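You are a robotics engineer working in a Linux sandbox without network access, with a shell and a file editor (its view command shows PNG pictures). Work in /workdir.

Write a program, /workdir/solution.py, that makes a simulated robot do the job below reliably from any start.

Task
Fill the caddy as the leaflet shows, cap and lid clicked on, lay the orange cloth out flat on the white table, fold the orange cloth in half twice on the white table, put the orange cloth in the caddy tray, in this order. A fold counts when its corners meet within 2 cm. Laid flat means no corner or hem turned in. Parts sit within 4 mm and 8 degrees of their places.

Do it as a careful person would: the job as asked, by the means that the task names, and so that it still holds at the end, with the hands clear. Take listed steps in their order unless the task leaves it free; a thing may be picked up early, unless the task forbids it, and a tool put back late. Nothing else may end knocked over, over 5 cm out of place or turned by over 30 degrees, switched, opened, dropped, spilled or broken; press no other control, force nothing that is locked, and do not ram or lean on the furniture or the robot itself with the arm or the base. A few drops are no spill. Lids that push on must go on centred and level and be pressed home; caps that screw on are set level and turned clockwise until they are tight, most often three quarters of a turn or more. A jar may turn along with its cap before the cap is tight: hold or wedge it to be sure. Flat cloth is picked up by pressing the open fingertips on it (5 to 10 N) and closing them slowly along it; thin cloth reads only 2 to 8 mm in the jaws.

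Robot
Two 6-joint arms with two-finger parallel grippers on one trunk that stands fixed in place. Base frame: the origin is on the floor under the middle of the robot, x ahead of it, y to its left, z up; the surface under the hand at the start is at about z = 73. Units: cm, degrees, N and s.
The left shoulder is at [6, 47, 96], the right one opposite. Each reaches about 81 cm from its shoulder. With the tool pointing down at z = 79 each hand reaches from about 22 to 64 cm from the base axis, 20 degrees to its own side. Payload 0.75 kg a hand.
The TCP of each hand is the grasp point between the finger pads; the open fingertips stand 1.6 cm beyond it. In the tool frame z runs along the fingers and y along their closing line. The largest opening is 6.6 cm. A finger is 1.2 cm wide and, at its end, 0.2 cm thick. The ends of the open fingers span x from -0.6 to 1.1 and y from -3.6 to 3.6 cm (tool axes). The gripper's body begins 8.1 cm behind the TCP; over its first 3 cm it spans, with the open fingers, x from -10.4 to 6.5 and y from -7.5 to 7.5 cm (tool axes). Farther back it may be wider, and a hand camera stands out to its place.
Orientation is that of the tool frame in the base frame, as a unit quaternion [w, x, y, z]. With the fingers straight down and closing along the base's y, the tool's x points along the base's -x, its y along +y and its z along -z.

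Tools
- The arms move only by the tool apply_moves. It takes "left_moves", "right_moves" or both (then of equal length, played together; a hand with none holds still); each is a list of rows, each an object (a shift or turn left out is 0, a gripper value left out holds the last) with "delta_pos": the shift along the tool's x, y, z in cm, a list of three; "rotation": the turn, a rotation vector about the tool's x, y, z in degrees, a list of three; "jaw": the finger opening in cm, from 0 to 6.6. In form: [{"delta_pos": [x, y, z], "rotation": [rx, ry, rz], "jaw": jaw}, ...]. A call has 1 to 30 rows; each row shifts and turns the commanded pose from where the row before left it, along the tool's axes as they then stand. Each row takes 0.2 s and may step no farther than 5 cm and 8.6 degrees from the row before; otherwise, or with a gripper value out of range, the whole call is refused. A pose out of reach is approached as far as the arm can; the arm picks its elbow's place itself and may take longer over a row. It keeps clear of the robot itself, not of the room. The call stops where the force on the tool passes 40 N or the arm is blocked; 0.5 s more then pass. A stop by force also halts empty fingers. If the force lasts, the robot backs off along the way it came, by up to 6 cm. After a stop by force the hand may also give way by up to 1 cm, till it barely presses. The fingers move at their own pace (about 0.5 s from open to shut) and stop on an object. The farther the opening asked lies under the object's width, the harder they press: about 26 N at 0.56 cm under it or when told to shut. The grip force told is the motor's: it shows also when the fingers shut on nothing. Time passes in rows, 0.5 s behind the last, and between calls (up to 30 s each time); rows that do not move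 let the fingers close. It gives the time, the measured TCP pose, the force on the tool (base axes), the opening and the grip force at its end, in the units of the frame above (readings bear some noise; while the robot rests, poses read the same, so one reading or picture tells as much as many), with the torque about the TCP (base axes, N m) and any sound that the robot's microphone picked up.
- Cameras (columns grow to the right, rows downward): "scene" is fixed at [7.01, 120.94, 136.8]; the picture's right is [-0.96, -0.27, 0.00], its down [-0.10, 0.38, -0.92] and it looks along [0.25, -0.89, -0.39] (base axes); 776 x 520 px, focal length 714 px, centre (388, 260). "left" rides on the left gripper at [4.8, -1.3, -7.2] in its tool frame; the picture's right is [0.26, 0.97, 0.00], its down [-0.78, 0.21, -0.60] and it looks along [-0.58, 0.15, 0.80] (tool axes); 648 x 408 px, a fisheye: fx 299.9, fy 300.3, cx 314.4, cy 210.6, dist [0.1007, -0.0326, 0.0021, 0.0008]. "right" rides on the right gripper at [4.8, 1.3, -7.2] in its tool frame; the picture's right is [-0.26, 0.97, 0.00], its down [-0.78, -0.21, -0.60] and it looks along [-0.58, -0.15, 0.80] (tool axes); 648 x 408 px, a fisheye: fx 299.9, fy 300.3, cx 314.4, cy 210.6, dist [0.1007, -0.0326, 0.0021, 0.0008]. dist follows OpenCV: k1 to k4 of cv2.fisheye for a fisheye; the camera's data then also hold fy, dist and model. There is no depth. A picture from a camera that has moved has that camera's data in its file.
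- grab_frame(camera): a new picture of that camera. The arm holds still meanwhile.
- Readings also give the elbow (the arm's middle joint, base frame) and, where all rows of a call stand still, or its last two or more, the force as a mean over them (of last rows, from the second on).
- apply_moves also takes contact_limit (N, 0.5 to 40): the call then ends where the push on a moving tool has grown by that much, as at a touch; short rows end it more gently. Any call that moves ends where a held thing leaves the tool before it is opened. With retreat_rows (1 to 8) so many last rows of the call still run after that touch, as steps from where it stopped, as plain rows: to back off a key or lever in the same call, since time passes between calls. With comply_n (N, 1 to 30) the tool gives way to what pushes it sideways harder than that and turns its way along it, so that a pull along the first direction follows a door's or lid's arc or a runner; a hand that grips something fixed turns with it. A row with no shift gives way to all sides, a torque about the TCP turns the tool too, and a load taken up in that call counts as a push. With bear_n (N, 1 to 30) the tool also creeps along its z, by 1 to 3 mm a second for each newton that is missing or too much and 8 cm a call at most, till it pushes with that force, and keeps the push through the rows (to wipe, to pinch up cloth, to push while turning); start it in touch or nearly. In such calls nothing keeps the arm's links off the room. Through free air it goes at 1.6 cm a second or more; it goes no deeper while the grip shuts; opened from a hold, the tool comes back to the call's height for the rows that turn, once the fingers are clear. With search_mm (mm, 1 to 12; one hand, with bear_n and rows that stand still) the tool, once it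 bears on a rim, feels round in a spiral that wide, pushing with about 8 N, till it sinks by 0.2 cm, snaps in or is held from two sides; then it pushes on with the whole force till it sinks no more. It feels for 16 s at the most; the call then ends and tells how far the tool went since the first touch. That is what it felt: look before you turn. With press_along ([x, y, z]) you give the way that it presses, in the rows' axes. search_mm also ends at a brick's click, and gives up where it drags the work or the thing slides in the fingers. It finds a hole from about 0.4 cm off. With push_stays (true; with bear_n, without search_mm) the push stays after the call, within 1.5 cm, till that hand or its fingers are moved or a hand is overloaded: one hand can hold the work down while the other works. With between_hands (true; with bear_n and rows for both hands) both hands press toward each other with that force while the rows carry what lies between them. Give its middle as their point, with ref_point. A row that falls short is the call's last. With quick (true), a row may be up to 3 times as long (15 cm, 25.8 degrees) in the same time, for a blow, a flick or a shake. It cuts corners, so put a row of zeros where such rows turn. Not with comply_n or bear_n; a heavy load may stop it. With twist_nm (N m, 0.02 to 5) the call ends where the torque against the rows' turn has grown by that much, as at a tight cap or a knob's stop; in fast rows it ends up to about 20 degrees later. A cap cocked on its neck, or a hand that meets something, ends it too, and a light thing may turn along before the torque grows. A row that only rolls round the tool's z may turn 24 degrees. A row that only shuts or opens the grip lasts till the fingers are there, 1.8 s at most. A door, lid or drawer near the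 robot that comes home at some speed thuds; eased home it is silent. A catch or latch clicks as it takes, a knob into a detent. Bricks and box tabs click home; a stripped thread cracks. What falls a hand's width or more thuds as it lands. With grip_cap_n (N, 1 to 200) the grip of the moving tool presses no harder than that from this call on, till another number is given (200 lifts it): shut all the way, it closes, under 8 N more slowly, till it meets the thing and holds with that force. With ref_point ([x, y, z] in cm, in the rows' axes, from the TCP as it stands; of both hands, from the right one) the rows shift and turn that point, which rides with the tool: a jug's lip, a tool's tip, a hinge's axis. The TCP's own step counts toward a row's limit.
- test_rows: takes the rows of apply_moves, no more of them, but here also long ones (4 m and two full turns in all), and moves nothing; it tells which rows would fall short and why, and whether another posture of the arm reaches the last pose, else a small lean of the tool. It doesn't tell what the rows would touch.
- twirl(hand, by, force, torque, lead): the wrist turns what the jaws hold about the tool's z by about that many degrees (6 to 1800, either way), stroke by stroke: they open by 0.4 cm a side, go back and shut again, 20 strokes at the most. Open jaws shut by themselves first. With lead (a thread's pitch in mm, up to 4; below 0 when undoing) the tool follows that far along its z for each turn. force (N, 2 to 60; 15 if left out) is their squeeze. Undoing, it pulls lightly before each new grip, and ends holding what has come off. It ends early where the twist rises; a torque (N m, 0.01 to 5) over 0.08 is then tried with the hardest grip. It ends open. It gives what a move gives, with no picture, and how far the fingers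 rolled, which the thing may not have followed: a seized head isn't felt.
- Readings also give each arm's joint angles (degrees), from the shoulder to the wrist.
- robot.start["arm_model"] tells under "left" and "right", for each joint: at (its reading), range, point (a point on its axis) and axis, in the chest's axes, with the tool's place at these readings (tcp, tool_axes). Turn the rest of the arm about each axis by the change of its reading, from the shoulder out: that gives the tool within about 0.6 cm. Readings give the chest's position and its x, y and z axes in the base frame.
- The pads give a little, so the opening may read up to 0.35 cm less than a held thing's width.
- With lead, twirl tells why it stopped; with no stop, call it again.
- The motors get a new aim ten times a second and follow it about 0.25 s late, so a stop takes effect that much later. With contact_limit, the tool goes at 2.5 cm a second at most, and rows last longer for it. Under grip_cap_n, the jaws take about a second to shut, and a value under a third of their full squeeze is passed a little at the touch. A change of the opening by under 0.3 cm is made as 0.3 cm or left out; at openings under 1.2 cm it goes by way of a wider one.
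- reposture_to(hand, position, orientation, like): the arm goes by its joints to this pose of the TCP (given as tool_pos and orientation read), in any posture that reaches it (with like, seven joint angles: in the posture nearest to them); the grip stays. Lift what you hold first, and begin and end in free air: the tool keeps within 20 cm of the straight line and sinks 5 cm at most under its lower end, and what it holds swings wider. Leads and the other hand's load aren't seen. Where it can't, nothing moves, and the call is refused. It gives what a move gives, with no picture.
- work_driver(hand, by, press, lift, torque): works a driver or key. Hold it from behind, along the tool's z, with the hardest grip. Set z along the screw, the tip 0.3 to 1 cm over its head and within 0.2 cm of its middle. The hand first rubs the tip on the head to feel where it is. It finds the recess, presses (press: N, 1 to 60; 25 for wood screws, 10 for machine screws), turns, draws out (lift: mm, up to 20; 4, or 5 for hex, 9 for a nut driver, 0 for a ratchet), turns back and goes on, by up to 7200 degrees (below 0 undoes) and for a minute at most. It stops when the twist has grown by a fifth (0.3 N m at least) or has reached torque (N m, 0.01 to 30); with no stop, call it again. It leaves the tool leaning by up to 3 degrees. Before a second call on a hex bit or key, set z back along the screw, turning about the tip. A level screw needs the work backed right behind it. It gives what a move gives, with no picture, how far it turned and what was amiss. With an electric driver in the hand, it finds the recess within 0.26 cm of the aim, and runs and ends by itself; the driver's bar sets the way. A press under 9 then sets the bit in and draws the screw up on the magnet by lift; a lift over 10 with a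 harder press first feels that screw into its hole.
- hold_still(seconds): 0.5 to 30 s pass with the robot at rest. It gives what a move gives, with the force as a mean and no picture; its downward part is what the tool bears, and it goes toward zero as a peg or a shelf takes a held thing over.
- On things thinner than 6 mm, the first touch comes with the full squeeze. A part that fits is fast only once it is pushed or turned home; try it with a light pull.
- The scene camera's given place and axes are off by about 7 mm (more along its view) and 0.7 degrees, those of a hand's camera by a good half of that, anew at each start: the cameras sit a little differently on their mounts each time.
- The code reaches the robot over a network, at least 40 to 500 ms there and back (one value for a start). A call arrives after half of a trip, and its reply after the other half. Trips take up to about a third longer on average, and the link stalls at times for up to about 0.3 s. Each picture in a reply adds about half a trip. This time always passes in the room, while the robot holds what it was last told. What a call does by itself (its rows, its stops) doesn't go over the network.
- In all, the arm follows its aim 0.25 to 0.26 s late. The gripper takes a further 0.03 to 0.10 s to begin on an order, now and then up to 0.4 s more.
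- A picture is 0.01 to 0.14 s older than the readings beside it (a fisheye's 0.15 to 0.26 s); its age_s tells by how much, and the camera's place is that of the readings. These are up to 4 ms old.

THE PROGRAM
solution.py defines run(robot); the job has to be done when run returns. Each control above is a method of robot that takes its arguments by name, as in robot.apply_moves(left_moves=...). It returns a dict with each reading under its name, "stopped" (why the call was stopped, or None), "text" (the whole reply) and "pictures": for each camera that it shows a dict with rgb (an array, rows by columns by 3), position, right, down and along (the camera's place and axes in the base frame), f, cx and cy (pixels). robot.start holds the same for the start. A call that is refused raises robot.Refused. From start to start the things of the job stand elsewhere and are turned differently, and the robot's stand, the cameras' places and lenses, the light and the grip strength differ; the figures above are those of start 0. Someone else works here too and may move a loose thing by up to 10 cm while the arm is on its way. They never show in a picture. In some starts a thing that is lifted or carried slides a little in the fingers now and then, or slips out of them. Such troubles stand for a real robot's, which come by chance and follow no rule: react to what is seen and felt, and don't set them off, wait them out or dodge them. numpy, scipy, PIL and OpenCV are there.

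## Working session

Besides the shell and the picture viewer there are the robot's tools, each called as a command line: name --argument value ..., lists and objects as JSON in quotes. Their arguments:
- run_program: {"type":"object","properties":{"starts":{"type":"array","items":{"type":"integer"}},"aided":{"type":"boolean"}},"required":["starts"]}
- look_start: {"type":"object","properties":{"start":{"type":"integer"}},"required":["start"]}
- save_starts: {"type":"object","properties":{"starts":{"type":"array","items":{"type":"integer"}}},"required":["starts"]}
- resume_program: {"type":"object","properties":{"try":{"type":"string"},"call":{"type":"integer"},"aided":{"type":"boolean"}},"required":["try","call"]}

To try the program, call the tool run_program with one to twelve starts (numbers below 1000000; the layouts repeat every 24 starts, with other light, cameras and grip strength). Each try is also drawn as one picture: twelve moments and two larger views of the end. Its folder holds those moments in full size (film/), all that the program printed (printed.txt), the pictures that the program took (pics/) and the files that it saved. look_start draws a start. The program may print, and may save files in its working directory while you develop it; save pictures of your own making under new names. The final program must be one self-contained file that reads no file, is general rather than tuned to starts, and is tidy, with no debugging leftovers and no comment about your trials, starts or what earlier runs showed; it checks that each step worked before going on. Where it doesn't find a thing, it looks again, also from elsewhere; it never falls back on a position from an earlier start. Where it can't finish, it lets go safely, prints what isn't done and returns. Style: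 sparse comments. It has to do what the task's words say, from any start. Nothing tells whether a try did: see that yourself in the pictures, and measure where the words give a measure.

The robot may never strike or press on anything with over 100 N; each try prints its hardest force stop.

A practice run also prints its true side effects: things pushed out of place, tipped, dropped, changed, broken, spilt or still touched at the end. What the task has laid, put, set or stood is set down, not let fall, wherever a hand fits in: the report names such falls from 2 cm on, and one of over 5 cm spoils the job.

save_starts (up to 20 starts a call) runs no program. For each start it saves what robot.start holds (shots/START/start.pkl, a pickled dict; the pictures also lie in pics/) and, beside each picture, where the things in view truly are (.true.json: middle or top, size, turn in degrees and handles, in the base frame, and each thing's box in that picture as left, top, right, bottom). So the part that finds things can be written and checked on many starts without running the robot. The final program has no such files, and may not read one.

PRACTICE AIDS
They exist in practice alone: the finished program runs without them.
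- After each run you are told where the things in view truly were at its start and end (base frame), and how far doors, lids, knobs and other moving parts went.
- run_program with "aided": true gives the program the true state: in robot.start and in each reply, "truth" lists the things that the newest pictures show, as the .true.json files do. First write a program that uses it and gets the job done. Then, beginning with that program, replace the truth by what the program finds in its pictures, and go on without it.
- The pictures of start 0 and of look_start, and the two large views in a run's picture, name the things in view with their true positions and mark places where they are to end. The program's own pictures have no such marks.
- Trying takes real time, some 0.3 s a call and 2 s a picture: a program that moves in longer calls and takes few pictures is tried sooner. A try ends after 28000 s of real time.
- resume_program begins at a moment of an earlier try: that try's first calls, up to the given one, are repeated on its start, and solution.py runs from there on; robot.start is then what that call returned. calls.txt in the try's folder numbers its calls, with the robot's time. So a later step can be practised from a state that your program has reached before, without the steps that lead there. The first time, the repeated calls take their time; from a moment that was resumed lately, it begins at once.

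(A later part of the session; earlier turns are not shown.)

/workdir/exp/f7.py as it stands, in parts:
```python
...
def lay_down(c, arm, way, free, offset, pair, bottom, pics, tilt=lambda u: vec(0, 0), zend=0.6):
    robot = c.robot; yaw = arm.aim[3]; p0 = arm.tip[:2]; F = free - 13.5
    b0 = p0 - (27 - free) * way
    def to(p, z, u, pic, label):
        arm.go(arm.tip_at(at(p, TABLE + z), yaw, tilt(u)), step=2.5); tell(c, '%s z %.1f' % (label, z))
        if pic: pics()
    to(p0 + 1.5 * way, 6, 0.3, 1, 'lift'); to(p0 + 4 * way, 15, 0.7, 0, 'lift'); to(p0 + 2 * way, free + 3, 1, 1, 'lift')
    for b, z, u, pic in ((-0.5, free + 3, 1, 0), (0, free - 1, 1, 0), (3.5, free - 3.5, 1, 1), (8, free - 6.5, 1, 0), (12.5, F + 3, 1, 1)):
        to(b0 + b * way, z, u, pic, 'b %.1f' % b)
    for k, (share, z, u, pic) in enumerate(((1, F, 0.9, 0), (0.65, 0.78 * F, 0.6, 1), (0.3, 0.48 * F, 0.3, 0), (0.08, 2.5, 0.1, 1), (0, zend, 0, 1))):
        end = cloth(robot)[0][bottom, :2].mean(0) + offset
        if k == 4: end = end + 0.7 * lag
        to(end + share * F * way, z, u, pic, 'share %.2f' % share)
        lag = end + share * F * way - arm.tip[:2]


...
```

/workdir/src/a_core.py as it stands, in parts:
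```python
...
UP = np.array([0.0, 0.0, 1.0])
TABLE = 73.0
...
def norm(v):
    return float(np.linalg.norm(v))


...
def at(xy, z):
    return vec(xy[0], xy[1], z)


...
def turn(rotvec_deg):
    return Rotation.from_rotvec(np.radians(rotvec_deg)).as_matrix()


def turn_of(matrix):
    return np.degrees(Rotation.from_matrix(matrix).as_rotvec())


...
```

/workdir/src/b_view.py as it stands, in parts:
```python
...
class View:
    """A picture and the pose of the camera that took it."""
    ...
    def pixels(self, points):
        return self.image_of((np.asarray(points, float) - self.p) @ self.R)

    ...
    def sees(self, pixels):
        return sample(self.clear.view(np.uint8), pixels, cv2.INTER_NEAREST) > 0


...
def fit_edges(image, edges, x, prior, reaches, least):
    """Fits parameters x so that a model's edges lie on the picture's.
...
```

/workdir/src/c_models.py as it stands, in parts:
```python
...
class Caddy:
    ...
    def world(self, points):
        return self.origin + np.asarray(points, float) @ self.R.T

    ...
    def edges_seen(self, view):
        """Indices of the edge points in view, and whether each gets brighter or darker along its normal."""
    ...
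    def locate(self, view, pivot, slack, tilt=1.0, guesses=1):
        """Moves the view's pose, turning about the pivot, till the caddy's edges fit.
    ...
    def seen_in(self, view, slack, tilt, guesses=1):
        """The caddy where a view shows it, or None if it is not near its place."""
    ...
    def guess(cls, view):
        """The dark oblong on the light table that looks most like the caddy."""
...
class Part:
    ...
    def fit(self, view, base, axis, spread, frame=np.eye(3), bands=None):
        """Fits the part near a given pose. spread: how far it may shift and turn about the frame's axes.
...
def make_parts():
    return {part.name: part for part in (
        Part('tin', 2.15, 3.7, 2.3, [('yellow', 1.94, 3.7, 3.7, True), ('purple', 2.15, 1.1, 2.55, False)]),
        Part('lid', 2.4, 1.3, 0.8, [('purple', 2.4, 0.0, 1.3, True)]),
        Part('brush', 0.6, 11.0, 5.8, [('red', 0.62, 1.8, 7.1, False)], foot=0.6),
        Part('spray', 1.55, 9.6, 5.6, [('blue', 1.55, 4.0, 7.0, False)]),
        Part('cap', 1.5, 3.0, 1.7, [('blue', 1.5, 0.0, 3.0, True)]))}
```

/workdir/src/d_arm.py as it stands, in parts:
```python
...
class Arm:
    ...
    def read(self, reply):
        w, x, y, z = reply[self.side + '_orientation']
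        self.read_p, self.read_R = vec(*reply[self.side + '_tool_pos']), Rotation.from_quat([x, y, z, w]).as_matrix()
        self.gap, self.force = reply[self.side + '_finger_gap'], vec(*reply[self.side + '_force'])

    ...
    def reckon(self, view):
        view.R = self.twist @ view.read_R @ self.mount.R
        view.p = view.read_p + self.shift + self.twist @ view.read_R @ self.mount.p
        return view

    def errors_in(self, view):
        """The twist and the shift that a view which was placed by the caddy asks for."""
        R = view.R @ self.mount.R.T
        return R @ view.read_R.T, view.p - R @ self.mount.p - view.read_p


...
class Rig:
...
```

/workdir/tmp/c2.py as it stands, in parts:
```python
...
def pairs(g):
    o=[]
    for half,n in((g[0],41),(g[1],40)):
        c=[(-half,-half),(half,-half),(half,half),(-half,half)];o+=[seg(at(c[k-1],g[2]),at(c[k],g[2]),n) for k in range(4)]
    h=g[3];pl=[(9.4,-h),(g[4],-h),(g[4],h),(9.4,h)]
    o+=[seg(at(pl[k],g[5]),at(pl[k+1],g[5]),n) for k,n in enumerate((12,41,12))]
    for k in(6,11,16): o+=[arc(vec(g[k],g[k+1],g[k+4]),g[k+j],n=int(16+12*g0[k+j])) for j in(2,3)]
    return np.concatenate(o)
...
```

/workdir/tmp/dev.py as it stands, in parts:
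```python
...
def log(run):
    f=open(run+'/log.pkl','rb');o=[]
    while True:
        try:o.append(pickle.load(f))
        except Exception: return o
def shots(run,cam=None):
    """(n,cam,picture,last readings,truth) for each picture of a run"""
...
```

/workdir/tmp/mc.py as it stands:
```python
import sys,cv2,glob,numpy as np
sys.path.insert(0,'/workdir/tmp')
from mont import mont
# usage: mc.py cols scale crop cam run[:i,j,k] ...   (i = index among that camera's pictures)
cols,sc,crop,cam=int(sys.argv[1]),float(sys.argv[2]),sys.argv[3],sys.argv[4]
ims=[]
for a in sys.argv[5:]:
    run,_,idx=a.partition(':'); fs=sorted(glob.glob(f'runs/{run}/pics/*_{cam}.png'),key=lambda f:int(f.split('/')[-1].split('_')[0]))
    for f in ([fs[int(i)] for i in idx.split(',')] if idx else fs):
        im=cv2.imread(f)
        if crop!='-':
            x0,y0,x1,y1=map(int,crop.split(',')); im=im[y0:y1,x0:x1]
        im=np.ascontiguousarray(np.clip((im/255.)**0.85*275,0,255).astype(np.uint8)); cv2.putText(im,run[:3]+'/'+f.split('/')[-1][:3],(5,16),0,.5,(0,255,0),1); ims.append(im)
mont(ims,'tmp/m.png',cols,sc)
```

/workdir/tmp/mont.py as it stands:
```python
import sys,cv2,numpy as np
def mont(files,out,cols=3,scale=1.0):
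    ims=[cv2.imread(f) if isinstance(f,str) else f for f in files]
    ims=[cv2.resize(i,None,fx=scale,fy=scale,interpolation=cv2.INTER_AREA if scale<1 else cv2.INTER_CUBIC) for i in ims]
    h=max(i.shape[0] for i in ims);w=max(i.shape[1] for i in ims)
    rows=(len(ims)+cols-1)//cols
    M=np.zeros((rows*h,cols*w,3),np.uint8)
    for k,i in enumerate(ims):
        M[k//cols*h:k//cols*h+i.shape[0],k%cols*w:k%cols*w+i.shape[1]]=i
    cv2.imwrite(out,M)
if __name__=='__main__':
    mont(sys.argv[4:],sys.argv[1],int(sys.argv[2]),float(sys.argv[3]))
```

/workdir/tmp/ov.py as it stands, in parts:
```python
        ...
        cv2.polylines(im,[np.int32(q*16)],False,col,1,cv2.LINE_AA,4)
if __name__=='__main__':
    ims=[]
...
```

run_program --starts '[0,1,2,4,5,7,12,13,16,19,21,22]' --aided true

```text
start 0: the program crashed; ended at 33 s after 17 calls; force stops 0; side effects: none; picture: runs/025_start0/film.png
truly, at the start (base frame, cm): screen spray middle [31.5, -15.2, 77.8], turned 131.0 degrees; dust brush middle [28.4, -21.0, 79.1], turned -84.0 degrees; putty tin middle [28.5, -33.4, 74.8], turned -22.0 degrees; spray cap middle [34.3, 11.9, 74.5], turned 134.0 degrees; putty lid middle [36.2, -3.2, 73.6], turned 49.0 degrees; orange cloth middle [53.6, 0.9, 74.7], its own corners [[44.5, 8.4, 74.0], [47.2, 2.6, 73.1], [54.4, -11.3, 73.1], [58.9, 3.6, 75.0]], 30% lying open; white table top [56.8, 28.0, 73.0], turned -90.0 degrees; caddy tray top [45.3, -25.0, 73.6], turned -90.0 degrees; brush stand middle [28.4, -21.0, 74.2], turned -84.0 degrees; cleaning caddy middle [48.2, -25.0, 74.8], turned -90.0 degrees; leaflet middle [77.2, -3.2, 86.3], turned -91.0 degrees; green t-shirt middle [50.2, 49.2, 76.5], its own corners (two of the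 hem, then the upper outer ends) [[52.6, 43.1, 73.1], [47.9, 48.2, 73.1], [51.2, 59.9, 73.1], [54.0, 51.6, 73.1]], the middle of its top edge [52.3, 50.7, 80.7], 17% lying open
truly, at the end (base frame, cm): screen spray middle [31.5, -15.2, 77.8], turned 131.0 degrees; dust brush middle [28.4, -21.0, 79.1], turned -84.0 degrees; putty tin middle [28.5, -33.4, 74.8], turned -22.0 degrees; spray cap middle [34.3, 11.9, 74.5], turned 134.0 degrees; putty lid middle [36.2, -3.2, 73.6], turned 49.0 degrees; orange cloth middle [53.6, 0.9, 74.7], its own corners [[44.5, 8.4, 74.0], [47.2, 2.6, 73.1], [54.4, -11.3, 73.1], [58.9, 3.6, 75.0]], 30% lying open; white table top [56.8, 28.0, 73.0], turned -90.0 degrees; caddy tray top [45.3, -25.0, 73.6], turned -90.0 degrees; green t-shirt middle [50.2, 49.2, 76.5], its own corners (two of the hem, then the upper outer ends) [[52.6, 43.1, 73.1], [47.9, 48.2, 73.1], [51.2, 59.9, 73.1], [54.0, 51.6, 73.1]], the middle of its top edge [52.3, 50.7, 80.7], 17% lying open; brush stand middle [28.4, -21.0, 74.2], turned -84.0 degrees; cleaning caddy middle [48.2, -25.0, 74.8], turned -90.0 degrees
Traceback (most recent call last):
  File "solution.py", line 940, in run
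    c.calibrate()
    ~~~~~~~~~~~^^
  File "solution.py", line 852, in calibrate
    raise Trouble('the cameras could not be set by the caddy')
<run_path>.Trouble: the cameras could not be set by the caddy

start 1: the program ran to its end; ended at 25 s after 14 calls; force stops 0; side effects: none; picture: runs/025_start1/film.png
truly, at the start (base frame, cm): screen spray middle [28.9, -20.0, 77.8], turned -38.0 degrees; dust brush middle [32.2, -35.8, 79.1], turned -92.0 degrees; putty tin middle [31.8, -43.1, 74.8], turned -101.0 degrees; spray cap middle [28.8, -10.6, 74.5], turned 57.0 degrees; putty lid middle [41.8, -21.4, 73.6], turned -86.0 degrees; orange cloth middle [54.5, -11.1, 74.5], its own corners [[43.1, -7.2, 73.7], [48.4, -10.7, 73.1], [60.1, -19.0, 73.1], [59.4, -6.1, 74.7]], 30% lying open; white table top [56.8, 18.0, 73.0], turned -90.0 degrees; caddy tray top [45.3, -35.0, 73.6], turned -90.0 degrees; brush stand middle [32.2, -35.8, 74.2], turned -92.0 degrees; cleaning caddy middle [48.2, -35.0, 74.8], turned -90.0 degrees
truly, at the end (base frame, cm): screen spray middle [28.9, -20.0, 77.8], turned -38.0 degrees; dust brush middle [32.2, -35.8, 79.1], turned -92.0 degrees; putty tin middle [31.8, -43.1, 74.8], turned -101.0 degrees; spray cap middle [28.8, -10.6, 74.5], turned 57.0 degrees; putty lid middle [41.8, -21.4, 73.6], turned -86.0 degrees; orange cloth middle [54.5, -11.1, 74.5], its own corners [[43.1, -7.2, 73.7], [48.4, -10.7, 73.1], [60.1, -19.0, 73.1], [59.4, -6.1, 74.7]], 30% lying open; white table top [56.8, 18.0, 73.0], turned -90.0 degrees; caddy tray top [45.3, -35.0, 73.6], turned -90.0 degrees; green t-shirt middle [50.2, 39.1, 76.5], its own corners (two of the hem, then the upper outer ends) [[52.6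, 33.1, 73.1], [47.9, 38.2, 73.1], [51.2, 49.9, 73.1], [54.1, 41.6, 73.1]], the middle of its top edge [52.4, 40.7, 80.7], 17% lying open; brush stand middle [32.2, -35.8, 74.2], turned -92.0 degrees; cleaning caddy middle [48.2, -35.0, 74.8], turned -90.0 degrees; folded green t-shirt middle [43.3, 71.2, 76.1], turned -89.0 degrees; folded green t-shirt middle [44.1, 71.7, 74.0], turned -91.0 degrees

start 2: the program crashed; ended at 32 s after 17 calls; force stops 0; side effects: none; picture: runs/025_start2/film.png
truly, at the start (base frame, cm): screen spray middle [43.1, -11.5, 77.8], turned -151.0 degrees; dust brush middle [33.8, -34.1, 79.1], turned -112.0 degrees; putty tin middle [32.3, -24.2, 74.8], turned 30.0 degrees; spray cap middle [30.9, -12.7, 74.5], turned 98.0 degrees; putty lid middle [40.0, 2.9, 73.6], turned -162.0 degrees; orange cloth middle [57.7, -3.4, 74.9], its own corners [[48.7, 0.8, 73.7], [50.6, -4.4, 73.1], [65.1, -11.0, 73.1], [60.6, 4.2, 73.1]], 24% lying open; white table top [61.8, 23.0, 73.0], turned -90.0 degrees; caddy tray top [50.3, -30.0, 73.6], turned -90.0 degrees; brush stand middle [33.8, -34.1, 74.2], turned -112.0 degrees; cleaning caddy middle [53.2, -30.0, 74.8], turned -90.0 degrees
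truly, at the end (base frame, cm): screen spray middle [43.1, -11.5, 77.8], turned -151.0 degrees; dust brush middle [33.8, -34.1, 79.1], turned -112.0 degrees; putty tin middle [32.3, -24.2, 74.8], turned 30.0 degrees; spray cap middle [30.9, -12.7, 74.5], turned 98.0 degrees; putty lid middle [40.0, 2.9, 73.6], turned -162.0 degrees; orange cloth middle [57.7, -3.4, 74.9], its own corners [[48.7, 0.8, 73.7], [50.6, -4.4, 73.1], [65.1, -11.0, 73.1], [60.6, 4.2, 73.1]], 24% lying open; white table top [61.8, 23.0, 73.0], turned -90.0 degrees; caddy tray top [50.3, -30.0, 73.6], turned -90.0 degrees; brush stand middle [33.8, -34.1, 74.2], turned -112.0 degrees; green t-shirt middle [55.2, 44.2, 76.5], its own corners (two of the hem, then the upper outer ends) [[57.6, 38.1, 73.1], [52.9, 43.2, 73.1], [56.2, 54.9, 73.1], [59.0, 46.6, 73.1]], the middle of its top edge [57.3, 45.8, 80.7], 17% lying open; cleaning caddy middle [53.2, -30.0, 74.8], turned -90.0 degrees; folded green t-shirt middle [48.2, 76.2, 76.1], turned -89.0 degrees
Traceback (most recent call last):
  File "solution.py", line 940, in run
    c.calibrate()
    ~~~~~~~~~~~^^
  File "solution.py", line 852, in calibrate
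    raise Trouble('the cameras could not be set by the caddy')
<run_path>.Trouble: the cameras could not be set by the caddy

start 4: the program crashed; ended at 33 s after 17 calls; force stops 0; side effects: none; picture: runs/025_start4/film.png
truly, at the start (base frame, cm): screen spray middle [33.1, -2.9, 77.8], turned 67.0 degrees; dust brush middle [31.0, -20.8, 79.1], turned -72.0 degrees; putty tin middle [29.4, -28.5, 74.8], turned -75.0 degrees; spray cap middle [38.6, 3.6, 74.5], turned 68.0 degrees; putty lid middle [30.3, -11.4, 73.6], turned 38.0 degrees; orange cloth middle [48.9, 9.7, 74.8], its own corners [[38.5, 13.6, 73.6], [43.1, 8.2, 73.1], [56.1, 2.9, 73.1], [51.9, 17.5, 74.5]], 26% lying open; white table top [56.8, 33.0, 73.0], turned -90.0 degrees; caddy tray top [45.3, -20.0, 73.6], turned -90.0 degrees; brush stand middle [31.0, -20.8, 74.2], turned -72.0 degrees; cleaning caddy middle [48.2, -20.0, 74.8], turned -90.0 degrees; leaflet middle [74.0, -4.1, 86.3], turned -90.0 degrees
truly, at the end (base frame, cm): screen spray middle [33.1, -2.9, 77.8], turned 67.0 degrees; dust brush middle [31.0, -20.8, 79.1], turned -72.0 degrees; putty tin middle [29.4, -28.5, 74.8], turned -75.0 degrees; spray cap middle [38.6, 3.6, 74.5], turned 68.0 degrees; putty lid middle [30.3, -11.4, 73.6], turned 38.0 degrees; orange cloth middle [48.9, 9.7, 74.8], its own corners [[38.5, 13.6, 73.6], [43.1, 8.2, 73.1], [56.1, 2.9, 73.1], [51.9, 17.5, 74.5]], 26% lying open; white table top [56.8, 33.0, 73.0], turned -90.0 degrees; caddy tray top [45.3, -20.0, 73.6], turned -90.0 degrees; brush stand middle [31.0, -20.8, 74.2], turned -72.0 degrees; green t-shirt middle [50.2, 54.2, 76.5], its own corners (two of the hem, then the upper outer ends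) [[52.6, 48.1, 73.1], [47.9, 53.2, 73.1], [51.2, 64.9, 73.1], [54.0, 56.6, 73.1]], the middle of its top edge [52.3, 55.7, 80.7], 17% lying open; cleaning caddy middle [48.2, -20.0, 74.8], turned -90.0 degrees
Traceback (most recent call last):
  File "solution.py", line 940, in run
    c.calibrate()
    ~~~~~~~~~~~^^
  File "solution.py", line 852, in calibrate
    raise Trouble('the cameras could not be set by the caddy')
<run_path>.Trouble: the cameras could not be set by the caddy

start 5: the program ran to its end; ended at 26 s after 14 calls; force stops 0; side effects: none; picture: runs/025_start5/film.png
truly, at the start (base frame, cm): screen spray middle [35.6, -4.5, 77.8], turned 3.0 degrees; dust brush middle [29.7, -16.1, 79.1], turned -90.0 degrees; putty tin middle [29.3, -27.2, 74.8], turned -111.0 degrees; spray cap middle [36.2, 15.4, 74.5], turned -96.0 degrees; putty lid middle [33.2, 5.5, 73.6], turned 2.0 degrees; orange cloth middle [52.7, 2.6, 74.3], its own corners [[44.3, 9.6, 73.2], [45.3, 2.9, 73.1], [56.2, -6.5, 73.1], [57.3, 7.2, 74.5]], 30% lying open; white table top [56.8, 33.0, 73.0], turned -90.0 degrees; caddy tray top [45.3, -20.0, 73.6], turned -90.0 degrees; brush stand middle [29.7, -16.1, 74.2], turned -90.0 degrees; cleaning caddy middle [48.2, -20.0, 74.8], turned -90.0 degrees
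truly, at the end (base frame, cm): screen spray middle [35.6, -4.5, 77.8], turned 3.0 degrees; dust brush middle [29.7, -16.1, 79.1], turned -90.0 degrees; putty tin middle [29.3, -27.2, 74.8], turned -111.0 degrees; spray cap middle [36.2, 15.4, 74.5], turned -96.0 degrees; putty lid middle [33.2, 5.5, 73.6], turned 2.0 degrees; orange cloth middle [52.7, 2.6, 74.3], its own corners [[44.3, 9.6, 73.2], [45.3, 2.9, 73.1], [56.2, -6.5, 73.1], [57.3, 7.2, 74.5]], 30% lying open; white table top [56.8, 33.0, 73.0], turned -90.0 degrees; caddy tray top [45.3, -20.0, 73.6], turned -90.0 degrees; green t-shirt middle [50.2, 54.1, 76.5], its own corners (two of the hem, then the upper outer ends) [[52.6, 48.1, 73.1], [47.9, 53.2, 73.1], [51.2, 64.9, 73.1], [54.1, 56.6, 73.1]], the middle of its top edge [52.4, 55.7, 80.7], 17% lying open; brush stand middle [29.7, -16.1, 74.2], turned -90.0 degrees; cleaning caddy middle [48.2, -20.0, 74.8], turned -90.0 degrees

start 7: the program ran to its end; ended at 47 s after 20 calls; force stops 0; side effects: none; picture: runs/025_start7/film.png
truly, at the start (base frame, cm): screen spray middle [38.8, -2.5, 77.8], turned 122.0 degrees; dust brush middle [30.2, -44.2, 79.1], turned -100.0 degrees; putty tin middle [34.1, -26.0, 74.8], turned -35.0 degrees; spray cap middle [29.4, -38.5, 74.5], turned 106.0 degrees; putty lid middle [31.4, -15.3, 73.6], turned 161.0 degrees; orange cloth middle [52.0, -16.9, 74.4], its own corners [[41.6, -10.9, 73.6], [46.9, -16.3, 73.1], [56.1, -26.4, 73.1], [56.2, -12.1, 75.6]], 31% lying open; white table top [56.8, 13.0, 73.0], turned -90.0 degrees; caddy tray top [45.3, -40.0, 73.6], turned -90.0 degrees; brush stand middle [30.2, -44.2, 74.2], turned -100.0 degrees; cleaning caddy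 middle [48.2, -40.0, 74.8], turned -90.0 degrees; green t-shirt middle [50.2, 34.1, 76.5], its own corners (two of the hem, then the upper outer ends) [[52.6, 28.1, 73.1], [47.9, 33.2, 73.1], [51.2, 44.9, 73.1], [54.1, 36.6, 73.1]], the middle of its top edge [52.4, 35.7, 80.7], 17% lying open
truly, at the end (base frame, cm): screen spray middle [38.8, -2.5, 77.8], turned 122.0 degrees; dust brush middle [30.2, -44.2, 79.1], turned -100.0 degrees; putty tin middle [34.1, -26.0, 74.8], turned -35.0 degrees; spray cap middle [29.4, -38.5, 74.5], turned 106.0 degrees; putty lid middle [31.4, -15.3, 73.6], turned 161.0 degrees; orange cloth middle [52.0, -16.9, 74.4], its own corners [[41.6, -10.9, 73.6], [46.9, -16.3, 73.1], [56.1, -26.4, 73.1], [56.2, -12.1, 75.6]], 31% lying open; white table top [56.8, 13.0, 73.0], turned -90.0 degrees; caddy tray top [45.3, -40.0, 73.6], turned -90.0 degrees; green t-shirt middle [50.2, 34.1, 76.5], its own corners (two of the hem, then the upper outer ends) [[52.6, 28.1, 73.1], [47.9, 33.2, 73.1], [51.2, 44.9, 73.1], [54.1, 36.6, 73.1]], the middle of its top edge [52.4, 35.7, 80.7], 17% lying open; brush stand middle [30.2, -44.2, 74.2], turned -100.0 degrees; folded green t-shirt middle [43.3, 66.2, 76.1], turned -89.0 degrees; cleaning caddy middle [48.2, -40.0, 74.8], turned -90.0 degrees; folded green t-shirt middle [44.1, 66.7, 74.0], turned -91.0 degrees

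start 12: the program crashed; ended at 36 s after 17 calls; force stops 0; side effects: none; picture: runs/025_start12/film.png
truly, at the start (base frame, cm): screen spray middle [38.3, -8.9, 77.8], turned -18.0 degrees; dust brush middle [36.1, -21.4, 79.1], turned -97.0 degrees; putty tin middle [33.5, -35.0, 74.8], turned -95.0 degrees; spray cap middle [31.5, -5.2, 74.5], turned 30.0 degrees; putty lid middle [45.5, 15.8, 73.6], turned -120.0 degrees; orange cloth middle [57.5, 1.3, 74.6], its own corners [[47.2, 6.0, 73.7], [52.1, 1.4, 73.1], [64.2, -5.6, 73.1], [62.6, 6.3, 76.8]], 26% lying open; white table top [61.8, 28.0, 73.0], turned -90.0 degrees; caddy tray top [50.3, -25.0, 73.6], turned -90.0 degrees; brush stand middle [36.1, -21.4, 74.2], turned -97.0 degrees; cleaning caddy middle [53.2, -25.0, 74.8], turned -90.0 degrees
truly, at the end (base frame, cm): screen spray middle [38.3, -8.9, 77.8], turned -18.0 degrees; dust brush middle [36.1, -21.4, 79.1], turned -97.0 degrees; putty tin middle [33.5, -35.0, 74.8], turned -95.0 degrees; spray cap middle [31.5, -5.2, 74.5], turned 30.0 degrees; putty lid middle [45.5, 15.8, 73.6], turned -120.0 degrees; orange cloth middle [57.5, 1.3, 74.6], its own corners [[47.2, 6.0, 73.7], [52.1, 1.4, 73.1], [64.2, -5.6, 73.1], [62.6, 6.3, 76.8]], 26% lying open; white table top [61.8, 28.0, 73.0], turned -90.0 degrees; caddy tray top [50.3, -25.0, 73.6], turned -90.0 degrees; brush stand middle [36.1, -21.4, 74.2], turned -97.0 degrees; green t-shirt middle [55.2, 49.2, 76.5], its own corners (two of the hem, then the upper outer ends) [[57.6, 43.1, 73.1], [52.9, 48.2, 73.1], [56.2, 59.9, 73.1], [59.0, 51.6, 73.1]], the middle of its top edge [57.3, 50.8, 80.7], 17% lying open; cleaning caddy middle [53.2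, -25.0, 74.8], turned -90.0 degrees
Traceback (most recent call last):
  File "solution.py", line 940, in run
    c.calibrate()
    ~~~~~~~~~~~^^
  File "solution.py", line 852, in calibrate
    raise Trouble('the cameras could not be set by the caddy')
<run_path>.Trouble: the cameras could not be set by the caddy

start 13: the program ran to its end; ended at 39 s after 21 calls; force stops 0; side effects: none; picture: runs/025_start13/film.png
truly, at the start (base frame, cm): screen spray middle [33.5, 15.2, 77.8], turned 95.0 degrees; dust brush middle [30.8, -24.8, 79.1], turned -82.0 degrees; putty tin middle [28.0, -32.8, 74.8], turned 44.0 degrees; spray cap middle [33.2, -6.1, 74.5], turned 161.0 degrees; putty lid middle [31.3, 2.9, 73.6], turned 110.0 degrees; orange cloth middle [49.4, -0.2, 74.4], its own corners [[39.1, 4.4, 73.4], [43.7, 0.2, 73.1], [54.9, -9.3, 73.1], [52.8, 4.6, 74.3]], 30% lying open; white table top [56.8, 28.0, 73.0], turned -90.0 degrees; caddy tray top [45.3, -25.0, 73.6], turned -90.0 degrees; brush stand middle [30.8, -24.8, 74.2], turned -82.0 degrees; cleaning caddy middle [48.2, -25.0, 74.8], turned -90.0 degrees
truly, at the end (base frame, cm): screen spray middle [33.5, 15.2, 77.8], turned 95.0 degrees; dust brush middle [30.8, -24.8, 79.1], turned -82.0 degrees; putty tin middle [28.0, -32.8, 74.8], turned 44.0 degrees; spray cap middle [33.2, -6.1, 74.5], turned 161.0 degrees; putty lid middle [31.3, 2.9, 73.6], turned 110.0 degrees; orange cloth middle [49.4, -0.2, 74.4], its own corners [[39.1, 4.4, 73.4], [43.7, 0.2, 73.1], [54.9, -9.3, 73.1], [52.8, 4.6, 74.3]], 30% lying open; white table top [56.8, 28.0, 73.0], turned -90.0 degrees; caddy tray top [45.3, -25.0, 73.6], turned -90.0 degrees; green t-shirt middle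 [50.2, 49.1, 76.5], its own corners (two of the hem, then the upper outer ends) [[52.6, 43.1, 73.1], [47.9, 48.2, 73.1], [51.2, 59.9, 73.1], [54.1, 51.6, 73.1]], the middle of its top edge [52.4, 50.7, 80.7], 17% lying open; brush stand middle [30.8, -24.8, 74.2], turned -82.0 degrees; cleaning caddy middle [48.2, -25.0, 74.8], turned -90.0 degrees

start 16: the program ran to its end; ended at 38 s after 20 calls; force stops 0; side effects: none; picture: runs/025_start16/film.png
truly, at the start (base frame, cm): screen spray middle [39.3, -8.4, 77.8], turned 169.0 degrees; dust brush middle [29.3, -40.8, 79.1], turned -86.0 degrees; putty tin middle [28.6, -49.4, 74.8], turned 105.0 degrees; spray cap middle [35.4, -26.9, 74.5], turned -126.0 degrees; putty lid middle [33.4, -14.6, 73.6], turned 94.0 degrees; orange cloth middle [52.8, -12.6, 74.7], its own corners [[43.6, -7.6, 73.1], [46.2, -14.8, 73.1], [59.7, -20.9, 73.1], [50.9, -5.0, 73.1]], 25% lying open; white table top [56.8, 13.0, 73.0], turned -90.0 degrees; caddy tray top [45.3, -40.0, 73.6], turned -90.0 degrees; brush stand middle [29.3, -40.8, 74.2], turned -86.0 degrees; cleaning caddy middle [48.2, -40.0, 74.8], turned -90.0 degrees; leaflet middle [74.4, -22.7, 86.3], turned -92.0 degrees
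truly, at the end (base frame, cm): screen spray middle [39.3, -8.4, 77.8], turned 169.0 degrees; dust brush middle [29.3, -40.8, 79.1], turned -86.0 degrees; putty tin middle [28.6, -49.4, 74.8], turned 105.0 degrees; spray cap middle [35.4, -26.9, 74.5], turned -126.0 degrees; putty lid middle [33.4, -14.6, 73.6], turned 94.0 degrees; orange cloth middle [52.8, -12.6, 74.7], its own corners [[43.6, -7.6, 73.1], [46.2, -14.8, 73.1], [59.7, -20.9, 73.1], [50.9, -5.0, 73.1]], 25% lying open; white table top [56.8, 13.0, 73.0], turned -90.0 degrees; caddy tray top [45.3, -40.0, 73.6], turned -90.0 degrees; green t-shirt middle [50.2, 34.1, 76.5], its own corners (two of the hem, then the upper outer ends) [[52.6, 28.1, 73.1], [47.9, 33.2, 73.1], [51.2, 44.9, 73.1], [54.1, 36.6, 73.1]], the middle of its top edge [52.4, 35.7, 80.7], 17% lying open; brush stand middle [29.3, -40.8, 74.2], turned -86.0 degrees; folded green t-shirt middle [43.3, 66.2, 76.1], turned -89.0 degrees; cleaning caddy middle [48.2, -40.0, 74.8], turned -90.0 degrees; folded green t-shirt middle [44.1, 66.7, 74.0], turned -91.0 degrees

start 19: the program crashed; ended at 34 s after 17 calls; force stops 0; side effects: none; picture: runs/025_start19/film.png
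truly, at the start (base frame, cm): screen spray middle [44.4, 4.5, 77.8], turned -12.0 degrees; dust brush middle [31.7, -28.9, 79.1], turned -64.0 degrees; putty tin middle [31.7, -37.2, 74.8], turned 13.0 degrees; spray cap middle [38.5, -12.7, 74.5], turned 100.0 degrees; putty lid middle [28.3, -10.8, 73.6], turned 115.0 degrees; orange cloth middle [53.8, -1.9, 74.4], its own corners [[42.4, -0.8, 73.6], [47.5, -5.6, 73.1], [62.9, -6.4, 73.1], [63.6, 6.7, 73.2]], 31% lying open; white table top [56.8, 23.0, 73.0], turned -90.0 degrees; caddy tray top [45.3, -30.0, 73.6], turned -90.0 degrees; brush stand middle [31.7, -28.9, 74.2], turned -64.0 degrees; cleaning caddy middle [48.2, -30.0, 74.8], turned -90.0 degrees; leaflet middle [75.0, -19.2, 86.3], turned -97.0 degrees
truly, at the end (base frame, cm): screen spray middle [44.4, 4.5, 77.8], turned -12.0 degrees; dust brush middle [31.7, -28.9, 79.1], turned -64.0 degrees; putty tin middle [31.7, -37.2, 74.8], turned 13.0 degrees; spray cap middle [38.5, -12.7, 74.5], turned 100.0 degrees; putty lid middle [28.3, -10.8, 73.6], turned 115.0 degrees; orange cloth middle [53.8, -1.9, 74.4], its own corners [[42.4, -0.8, 73.6], [47.5, -5.6, 73.1], [62.9, -6.4, 73.1], [63.6, 6.7, 73.2]], 31% lying open; white table top [56.8, 23.0, 73.0], turned -90.0 degrees; caddy tray top [45.3, -30.0, 73.6], turned -90.0 degrees; green t-shirt middle [50.2, 44.1, 76.5], its own corners (two of the hem, then the upper outer ends) [[52.6, 38.1, 73.1], [47.9, 43.2, 73.1], [51.2, 54.9, 73.1], [54.1, 46.6, 73.1]], the middle of its top edge [52.4, 45.7, 80.7], 17% lying open; brush stand middle [31.7, -28.9, 74.2], turned -64.0 degrees; cleaning caddy middle [48.2, -30.0, 74.8], turned -90.0 degrees; folded green t-shirt middle [43.3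, 76.2, 76.1], turned -89.0 degrees; folded green t-shirt middle [44.1, 76.7, 74.0], turned -91.0 degrees
Traceback (most recent call last):
  File "solution.py", line 940, in run
    c.calibrate()
    ~~~~~~~~~~~^^
  File "solution.py", line 852, in calibrate
    raise Trouble('the cameras could not be set by the caddy')
<run_path>.Trouble: the cameras could not be set by the caddy

start 21: the program ran to its end; ended at 39 s after 21 calls; force stops 0; side effects: none; picture: runs/025_start21/film.png
truly, at the start (base frame, cm): screen spray middle [34.6, -0.1, 77.8], turned -84.0 degrees; dust brush middle [33.3, -26.4, 79.1], turned -104.0 degrees; putty tin middle [34.8, -40.8, 74.8], turned -117.0 degrees; spray cap middle [32.5, -12.5, 74.5], turned 121.0 degrees; putty lid middle [43.0, -12.1, 73.6], turned 110.0 degrees; orange cloth middle [60.8, -4.2, 74.8], its own corners [[52.2, 2.0, 73.1], [57.0, -2.6, 73.1], [68.1, -11.3, 74.8], [60.5, 4.2, 73.1]], 22% lying open; white table top [61.8, 23.0, 73.0], turned -90.0 degrees; caddy tray top [50.3, -30.0, 73.6], turned -90.0 degrees; cleaning caddy middle [53.2, -30.0, 74.8], turned -90.0 degrees; brush stand middle [33.3, -26.4, 74.2], turned -104.0 degrees; leaflet middle [79.0, -15.5, 86.3], turned -86.0 degrees
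truly, at the end (base frame, cm): screen spray middle [34.6, -0.1, 77.8], turned -84.0 degrees; dust brush middle [33.3, -26.4, 79.1], turned -104.0 degrees; putty tin middle [34.8, -40.8, 74.8], turned -117.0 degrees; spray cap middle [32.5, -12.5, 74.5], turned 121.0 degrees; putty lid middle [43.0, -12.1, 73.6], turned 110.0 degrees; orange cloth middle [60.8, -4.2, 74.8], its own corners [[52.2, 2.0, 73.1], [57.0, -2.6, 73.1], [68.1, -11.3, 74.8], [60.5, 4.2, 73.1]], 22% lying open; white table top [61.8, 23.0, 73.0], turned -90.0 degrees; caddy tray top [50.3, -30.0, 73.6], turned -90.0 degrees; brush stand middle [33.3, -26.4, 74.2], turned -104.0 degrees; green t-shirt middle [55.2, 44.1, 76.5], its own corners (two of the hem, then the upper outer ends) [[57.6, 38.1, 73.1], [52.9, 43.2, 73.1], [56.2, 54.9, 73.1], [59.1, 46.6, 73.1]], the middle of its top edge [57.4, 45.7, 80.7], 17% lying open; cleaning caddy middle [53.2, -30.0, 74.8], turned -90.0 degrees; folded green t-shirt middle [48.3, 76.2, 76.1], turned -89.0 degrees

start 22: the program crashed; ended at 33 s after 17 calls; force stops 0; side effects: none; picture: runs/025_start22/film.png
truly, at the start (base frame, cm): screen spray middle [38.9, -14.0, 77.8], turned -39.0 degrees; dust brush middle [28.3, -30.2, 79.1], turned -83.0 degrees; putty tin middle [30.3, -37.1, 74.8], turned -62.0 degrees; spray cap middle [30.3, -13.9, 74.5], turned 170.0 degrees; putty lid middle [30.3, -0.8, 73.6], turned 64.0 degrees; orange cloth middle [53.2, -6.6, 74.6], its own corners [[45.8, 2.7, 74.2], [46.0, -6.4, 73.2], [54.4, -17.5, 73.1], [55.4, -1.9, 74.5]], 29% lying open; white table top [56.8, 23.0, 73.0], turned -90.0 degrees; caddy tray top [45.3, -30.0, 73.6], turned -90.0 degrees; cleaning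 caddy middle [48.2, -30.0, 74.8], turned -90.0 degrees; brush stand middle [28.3, -30.2, 74.2], turned -83.0 degrees; leaflet middle [71.9, -20.5, 86.3], turned -90.0 degrees
truly, at the end (base frame, cm): screen spray middle [38.9, -14.0, 77.8], turned -39.0 degrees; dust brush middle [28.3, -30.2, 79.1], turned -83.0 degrees; putty tin middle [30.3, -37.1, 74.8], turned -62.0 degrees; spray cap middle [30.3, -13.9, 74.5], turned 170.0 degrees; putty lid middle [30.3, -0.8, 73.6], turned 64.0 degrees; orange cloth middle [53.2, -6.6, 74.6], its own corners [[45.8, 2.7, 74.2], [46.0, -6.4, 73.2], [54.4, -17.5, 73.1], [55.4, -1.9, 74.5]], 29% lying open; white table top [56.8, 23.0, 73.0], turned -90.0 degrees; caddy tray top [45.3, -30.0, 73.6], turned -90.0 degrees; brush stand middle [28.3, -30.2, 74.2], turned -83.0 degrees; green t-shirt middle [50.2, 44.1, 76.5], its own corners (two of the hem, then the upper outer ends) [[52.6, 38.1, 73.1], [47.9, 43.2, 73.1], [51.2, 54.9, 73.1], [54.1, 46.6, 73.1]], the middle of its top edge [52.4, 45.7, 80.7], 17% lying open; cleaning caddy middle [48.2, -30.0, 74.8], turned -90.0 degrees; folded green t-shirt middle [43.3, 76.2, 76.1], turned -89.0 degrees; folded green t-shirt middle [44.1, 76.7, 74.0], turned -91.0 degrees
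Traceback (most recent call last):
  File "solution.py", line 940, in run
    c.calibrate()
    ~~~~~~~~~~~^^
  File "solution.py", line 852, in calibrate
    raise Trouble('the cameras could not be set by the caddy')
<run_path>.Trouble: the cameras could not be set by the caddy
```

```bash
cd /workdir; for s in 0 1 2 7 13 16 19; do echo "== $s"; cut -c1-190 runs/025_start$s/notes.txt; done; python3 tmp/mc.py 3 0.8 - right 025_start0:0,1,2 025_start2:0,1,2
```

```text
== 0
CAL R 3 resid 1.94 twists [[4.0, 0.3, -6.0], [3.1, 1.7, -5.7], [4.2, -1.0, -6.1]] z [0.36 1.48 0.66]
CAL R 3 resid 1.61 twists [[4.0, 0.8, -6.7], [3.2, 1.1, -6.7], [4.3, -1.1, -7.2]] z [0.69 0.89 0.52]
CAL R 3 resid 1.91 twists [[4.8, -0.4, -6.4], [3.1, 0.8, -6.5], [4.2, -1.2, -7.1]] z [-0.22  0.66  0.46]
== 1
CAL R 3 resid 0.93 twists [[1.6, 1.8, -3.5], [2.2, 1.3, -2.7], [2.0, 1.8, -3.6]] z [0.17 1.64 0.32]
CAL L [ 0.2   2.13 -0.32] [0.16 0.58 1.12]
CAL L [-0.49  1.5   0.42] [-0.02  0.09  0.03]
caddy err [ 0.52 -0.57] -4.75
== 2
CAL R 3 resid 1.61 twists [[-3.9, 1.4, 4.6], [-5.2, 0.6, 3.7], [-2.7, 1.4, 5.8]] z [ 0.93  2.3  -0.79]
CAL R 3 resid 1.66 twists [[-3.6, 1.7, 3.7], [-5.7, 0.4, 2.6], [-2.4, 2.2, 5.0]] z [0.79 1.88 0.08]
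CAL R 3 resid 1.56 twists [[-3.6, 1.8, 3.8], [-5.3, 0.7, 2.7], [-2.5, 2.2, 5.0]] z [0.78 2.28 0.01]
== 7
CAL R 2 resid 1.13 twists [[5.8, 0.6, -7.1], [4.1, 3.1, -7.7]] z [0.67 0.67]
CAL R 2 resid 0.49 twists [[5.6, -1.2, -1.2], [4.5, 3.9, -1.8]] z [ 0.78 -0.21]
CAL L [ 1.24 -1.   -2.17] [-0.38 -0.44  1.29]
CAL L [ 0.01 -1.43 -2.55] [ 0.02 -0.05  0.04]
caddy err [ 0.02 -1.62] -3.37
== 13
CAL R 3 resid 1.93 twists [[0.3, 1.0, -0.7], [-1.7, 2.1, -2.3], [1.2, 1.4, -0.8]] z [0.18 1.97 0.35]
CAL R 3 resid 0.43 twists [[0.8, 1.1, 0.6], [-0.3, 1.5, 0.3], [0.9, 0.5, 0.1]] z [ 0.01  0.34 -0.47]
CAL L [ 1.15 -1.69  3.57] [0.03 0.31 0.09]
CAL L [ 1.54 -1.91  3.74] [-0.03  0.01  0.01]
caddy err [0.1  0.57] 0.53
== 16
CAL R 3 resid 1.88 twists [[-0.8, 0.1, 1.4], [-1.9, 0.6, 0.1], [0.0, 0.4, 1.1]] z [ 0.16  2.14 -0.18]
CAL R 3 resid 0.35 twists [[-0.4, 0.8, 2.4], [-1.4, 0.2, 2.3], [-0.4, 0.9, 2.3]] z [0.64 0.39 0.19]
CAL L [ 2.1  -0.65 -3.31] [-0.5   0.77  0.16]
CAL L [ 2.46 -0.54 -3.25] [-0.01  0.07 -0.03]
caddy err [-0.16  0.47] 0.59
== 19
CAL R 3 resid 1.87 twists [[-1.2, -0.3, 0.5], [-2.6, -0.0, -0.8], [-0.8, 1.0, 0.4]] z [0.03 1.9  0.2 ]
CAL R 3 resid 1.76 twists [[-1.5, 0.8, -0.3], [-2.4, 0.2, -1.4], [-1.0, 1.3, -0.1]] z [0.82 2.2  0.33]
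CAL R 3 resid 2.05 twists [[-0.9, -0.5, -0.4], [-2.9, -0.1, -1.5], [-0.9, 1.3, -0.2]] z [-0.18  1.77  0.34]
```

View /workdir/tmp/m.png

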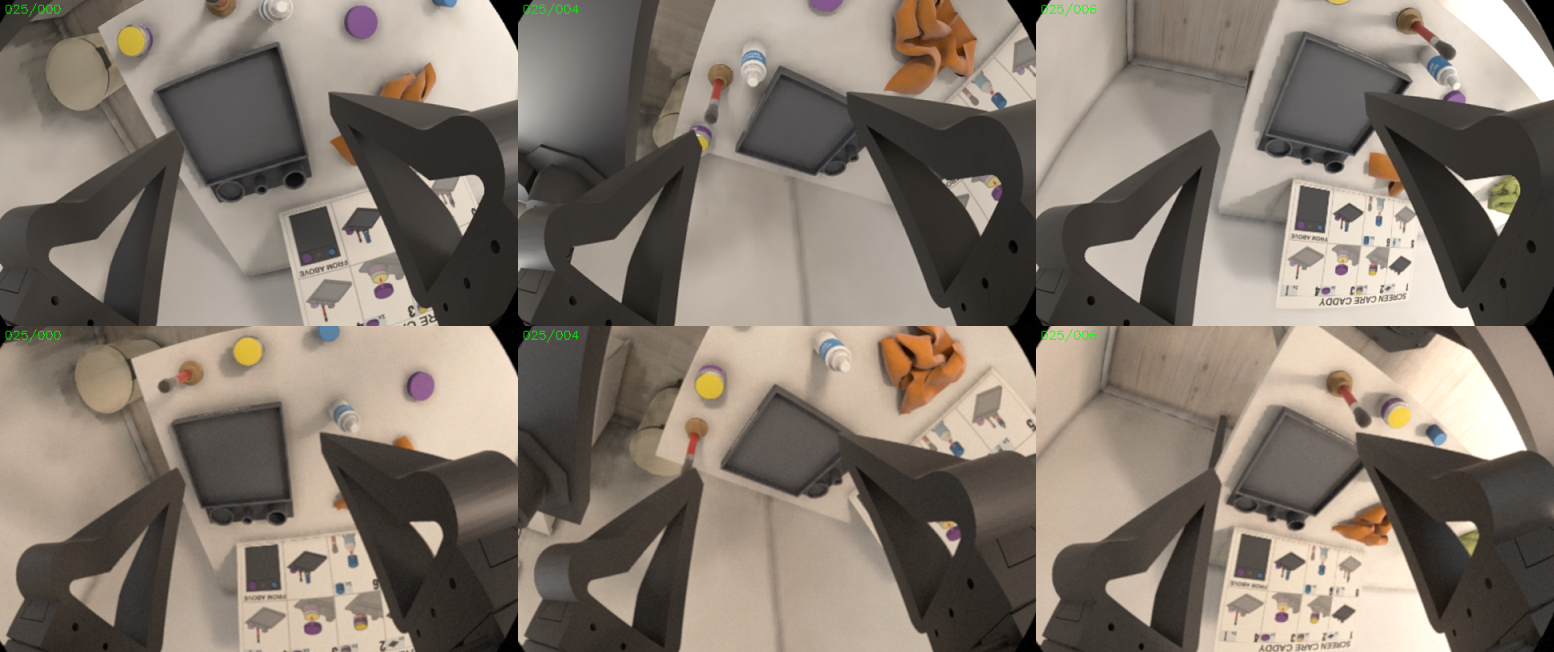

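```bash
cd /workdir && cat > tmp/jc.py <<'E'
from dev import *
def note(*a): pass
def adjust(caddy, views, sv=(0.1,0.15), sa=0.15):
    """Fits the caddy's place and the errors of the arms to views that were each placed by the caddy."""
    arms = sorted({v.arm.side for v in views})
    roots = np.vstack([np.sqrt(v.grey) for v in views]); rows = views[0].grey.shape[0]
    na = len(arms)
    def placed(x):
        own = x[3+6*na:].reshape(-1, 6)
        for v, e in zip(views, own):
            e = e + x[3:3+6*na].reshape(-1,6)[arms.index(v.arm.side)]
            R = turn(e[3:]) @ v.read_R
            v.R, v.p = R @ v.arm.mount.R, v.read_p + e[:3] + R @ v.arm.mount.p
        caddy.origin, caddy.R = at(x, TABLE), turn([0, 0, x[2]])
    def edges(x):
        placed(x)
        seen = [caddy.edges_seen(v) for v in views]
        def image(x):
            placed(x)
            return np.concatenate([v.pixels(caddy.world(caddy.pairs[keep])) + (0, k * rows) for k, (v, (keep, _)) in enumerate(zip(views, seen))])
        return np.concatenate([s for _, s in seen]), image
    errors = [v.arm.errors_in(v) for v in views]
    x = np.r_[caddy.origin[:2], caddy.yaw, np.zeros(6*na), np.ravel([np.r_[s, turn_of(t)] for t, s in errors])]
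    mean = np.r_[x[:3], np.zeros(len(x) - 3)]
    spread = np.r_[9, 9, 20, ([sa] * 3 + [2] * 3) * na, ([sv[0]] * 3 + [sv[1]] * 3) * len(views)]
    x, share, count = fit_edges(roots, edges, x, (mean, spread), (3, 5, 4, 3, 2, 2), 0.15)
    placed(x)
    return x, share, arms
NAMES=dict(tin='putty tin',lid='putty lid',brush='dust brush',spray='screen spray',cap='spray cap')
def load(run):
    class R0: pass
    L=log(run); rb=R0(); rb.start=L[0][3]; rig=Rig(rb); out=[]; T={}
    for e in L:
        for t in e[3].get('truth') or []: T[t['name']]=t
    for n,cam,p,r,_ in shots(run):
        if cam=='scene': continue
        arm=getattr(rig,cam); arm.read(r); v=arm.placed(View(p)); v.n=n; out.append(v)
    return rig,out,T
if __name__=='__main__':
  import time
  for s in map(int,sys.argv[1:]):
    rig,V,T=load(f'runs/025_start{s}'); t0=time.time()
    Rv=[v for v in V if v.arm.side=='right']; Lv=[v for v in V if v.arm.side=='left']
    seen=Caddy.guess(Rv[0]).seen_in(Rv[0],3,3.5,8)
    if seen is None: Rv=Rv[1:]; seen=Caddy.guess(Rv[0]).seen_in(Rv[0],3,3.5,8)
    cad=Caddy(seen.origin,seen.yaw); rig.right.twist=cad.R@seen.R.T; used=[]
    for v in Rv[:4]+Lv[1:2]:
        if v.arm.side=='left':
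            adjust(cad,used)
        v.arm.reckon(v); sh,cn=cad.locate(v,v.read_p,3 if v.arm.side=='right' else 1,3.5,8)
        if sh>0.45 and cn>80: used.append(v)
    x,share,arms=adjust(cad,used)
    na=len(arms); tr=T['caddy tray']
    print(s,len(used),'share %.2f'%share,'caddy err',x[:2]-tr['top'][:2],'%.1f'%x[2],'arms',x[3:3+6*na].round(1),'dev',np.abs(x[3+6*na:].reshape(-1,2,3)).max((0,2)),'%.0fs'%(time.time()-t0))
    for k,side in enumerate(arms):
        a=getattr(rig,side); e=x[3+6*k:9+6*k]; a.shift,a.twist=e[:3],turn(e[3:])
    P=make_parts(); errs={'left':[],'right':[]}
    for v in V:
        if v.arm.side not in arms: continue
        v.arm.reckon(v)
        for n in ('tin','lid','cap'):
            t=T[NAMES[n]]; b=at(t['centre'],73)
            if not v.sees(v.pixels(b[None]+UP))[0] or norm(b-v.p)>55: continue
            b2,_,sh=P[n].fit(v,b,UP,[1,1,.1,.1,.1,.1])
            if sh>0.6: errs[v.arm.side].append((b2-b)[:2])
    print('    parts', *['%s mean %s sd %s n%d'%(k[0],np.mean(e,0),np.std(e,0),len(e)) for k,e in errs.items() if e])
E
cd tmp && (cd .. && PYTHONPATH=tmp python3 tmp/jc.py 0 1 2 4 5 7 > tmp/o1.txt & cd .. && PYTHONPATH=tmp python3 tmp/jc.py 12 13 16 19 21 22 > tmp/o2.txt; wait); cat o1.txt o2.txt
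```

```text
Traceback (most recent call last):
  File "/workdir/tmp/jc.py", line 1, in <module>
    from dev import *
  File "/workdir/tmp/dev.py", line 3, in <module>
    from mont import mont
  File "/workdir/tmp/mont.py", line 1, in <module>
    import sys,cv2,numpy as np
ModuleNotFoundError: No module named 'cv2'
Traceback (most recent call last):
  File "/workdir/tmp/jc.py", line 1, in <module>
    from dev import *
  File "/workdir/tmp/dev.py", line 3, in <module>
    from mont import mont
  File "/workdir/tmp/mont.py", line 1, in <module>
    import sys,cv2,numpy as np
ModuleNotFoundError: No module named 'cv2'
```

```bash
cd /workdir; export OMP_NUM_THREADS=1 OPENBLAS_NUM_THREADS=1; python3 tmp/jc.py 0 1 2 4 5 7 > tmp/o1.txt & python3 tmp/jc.py 12 13 16 19 21 22 > tmp/o2.txt; wait; cat tmp/o1.txt tmp/o2.txt
```

```text
0 4 share 0.71 caddy err [ 0.48 -0.43] -2.4 arms [ 0.  -0.   0.2  5.2 -0.1 -5.9] dev [0.21 0.46] 3s
    parts r mean [0.9  0.31] sd [0.73 0.25] n8
1 5 share 0.69 caddy err [ 0.85 -0.97] -2.8 arms [-0.  -0.1  0.1 -1.   2.   1.4  0.   0.1  0.2  0.2  0.7 -1.8] dev [0.19 0.33] 3s
    parts l mean [ 0.55 -0.37] sd [0.12 0.19] n5 r mean [ 0.81 -0.27] sd [0.89 0.53] n12
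2 4 share 0.58 caddy err [1.69 1.28] 5.5 arms [-0.   0.   0.1 -4.8 -1.1  9.6] dev [0.18 0.2 ] 3s
    parts r mean [-0.51 -0.44] sd [0.9  0.69] n17
4 4 share 0.65 caddy err [-0.18  0.28] 0.8 arms [-0.   0.  -0.  -3.6 -1.7  6.6] dev [0.2  0.33] 3s
    parts r mean [-0.25 -0.  ] sd [0.4  0.29] n16
5 5 share 0.74 caddy err [-0.46 -0.26] -1.9 arms [ 0.   0.1 -0.  -0.   1.9  1.7 -0.  -0.1 -0.  -1.   1.   3.8] dev [0.28 0.25] 3s
    parts l mean [-0.14 -0.04] sd [0.24 0.32] n5 r mean [0.03 0.07] sd [0.57 0.37] n10
7 5 share 0.58 caddy err [-0.11 -1.95] -11.7 arms [ 0.   0.1  0.   1.3 -4.5 -6.3 -0.  -0.1 -0.5  7.3 -1.7 -8.9] dev [0.95 1.05] 3s
    parts l mean [-0.02  0.64] sd [0.97 0.43] n4 r mean [2.04 0.23] sd [1.61 1.17] n17
12 4 share 0.72 caddy err [ 0.22 -0.26] -0.0 arms [-0.  -0.  -0.2  1.  -2.8 -1.5] dev [0.48 0.49] 3s
    parts r mean [0.14 0.43] sd [0.05 0.55] n9
13 5 share 0.69 caddy err [-0.02  0.4 ] 0.0 arms [ 0.   0.1  0.   1.3 -1.8  3.2 -0.  -0.1  0.3  0.6  1.4 -0.1] dev [0.3  0.38] 4s
    parts l mean [-0.17 -0.53] sd [0.16 0.51] n6 r mean [-0.07  0.5 ] sd [0.14 0.36] n17
16 5 share 0.73 caddy err [0.06 0.2 ] 1.0 arms [-0.   0.1 -0.1  2.1 -0.6 -3.1  0.  -0.1  0.2 -1.   0.2  2.7] dev [0.12 0.17] 3s
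    parts l mean [0.51 0.05] sd [0.4  0.28] n6 r mean [-0.08 -0.  ] sd [0.29 0.16] n16
19 4 share 0.71 caddy err [-0.03  0.33] 1.6 arms [-0.   0.   0.1 -2.2 -0.2  2.3] dev [0.15 0.19] 3s
    parts r mean [-0.17 -0.09] sd [0.37 0.34] n20
21 5 share 0.75 caddy err [-0.42  0.47] 2.0 arms [ 0.   0.  -0.1 -0.6  2.6  1.4 -0.  -0.  -0.3 -1.3 -3.8  3.4] dev [0.63 0.77] 3s
    parts l mean [-0.05  0.28] sd [0.25 0.33] n7 r mean [-0.21 -0.28] sd [0.75 1.26] n16
22 4 share 0.59 caddy err [ 0.85 -1.55] -1.5 arms [ 0.   0.   0.5 -0.2  2.6 -6.1] dev [0.48 0.71] 3s
    parts r mean [ 0.73 -1.32] sd [0.68 1.46] n16
```

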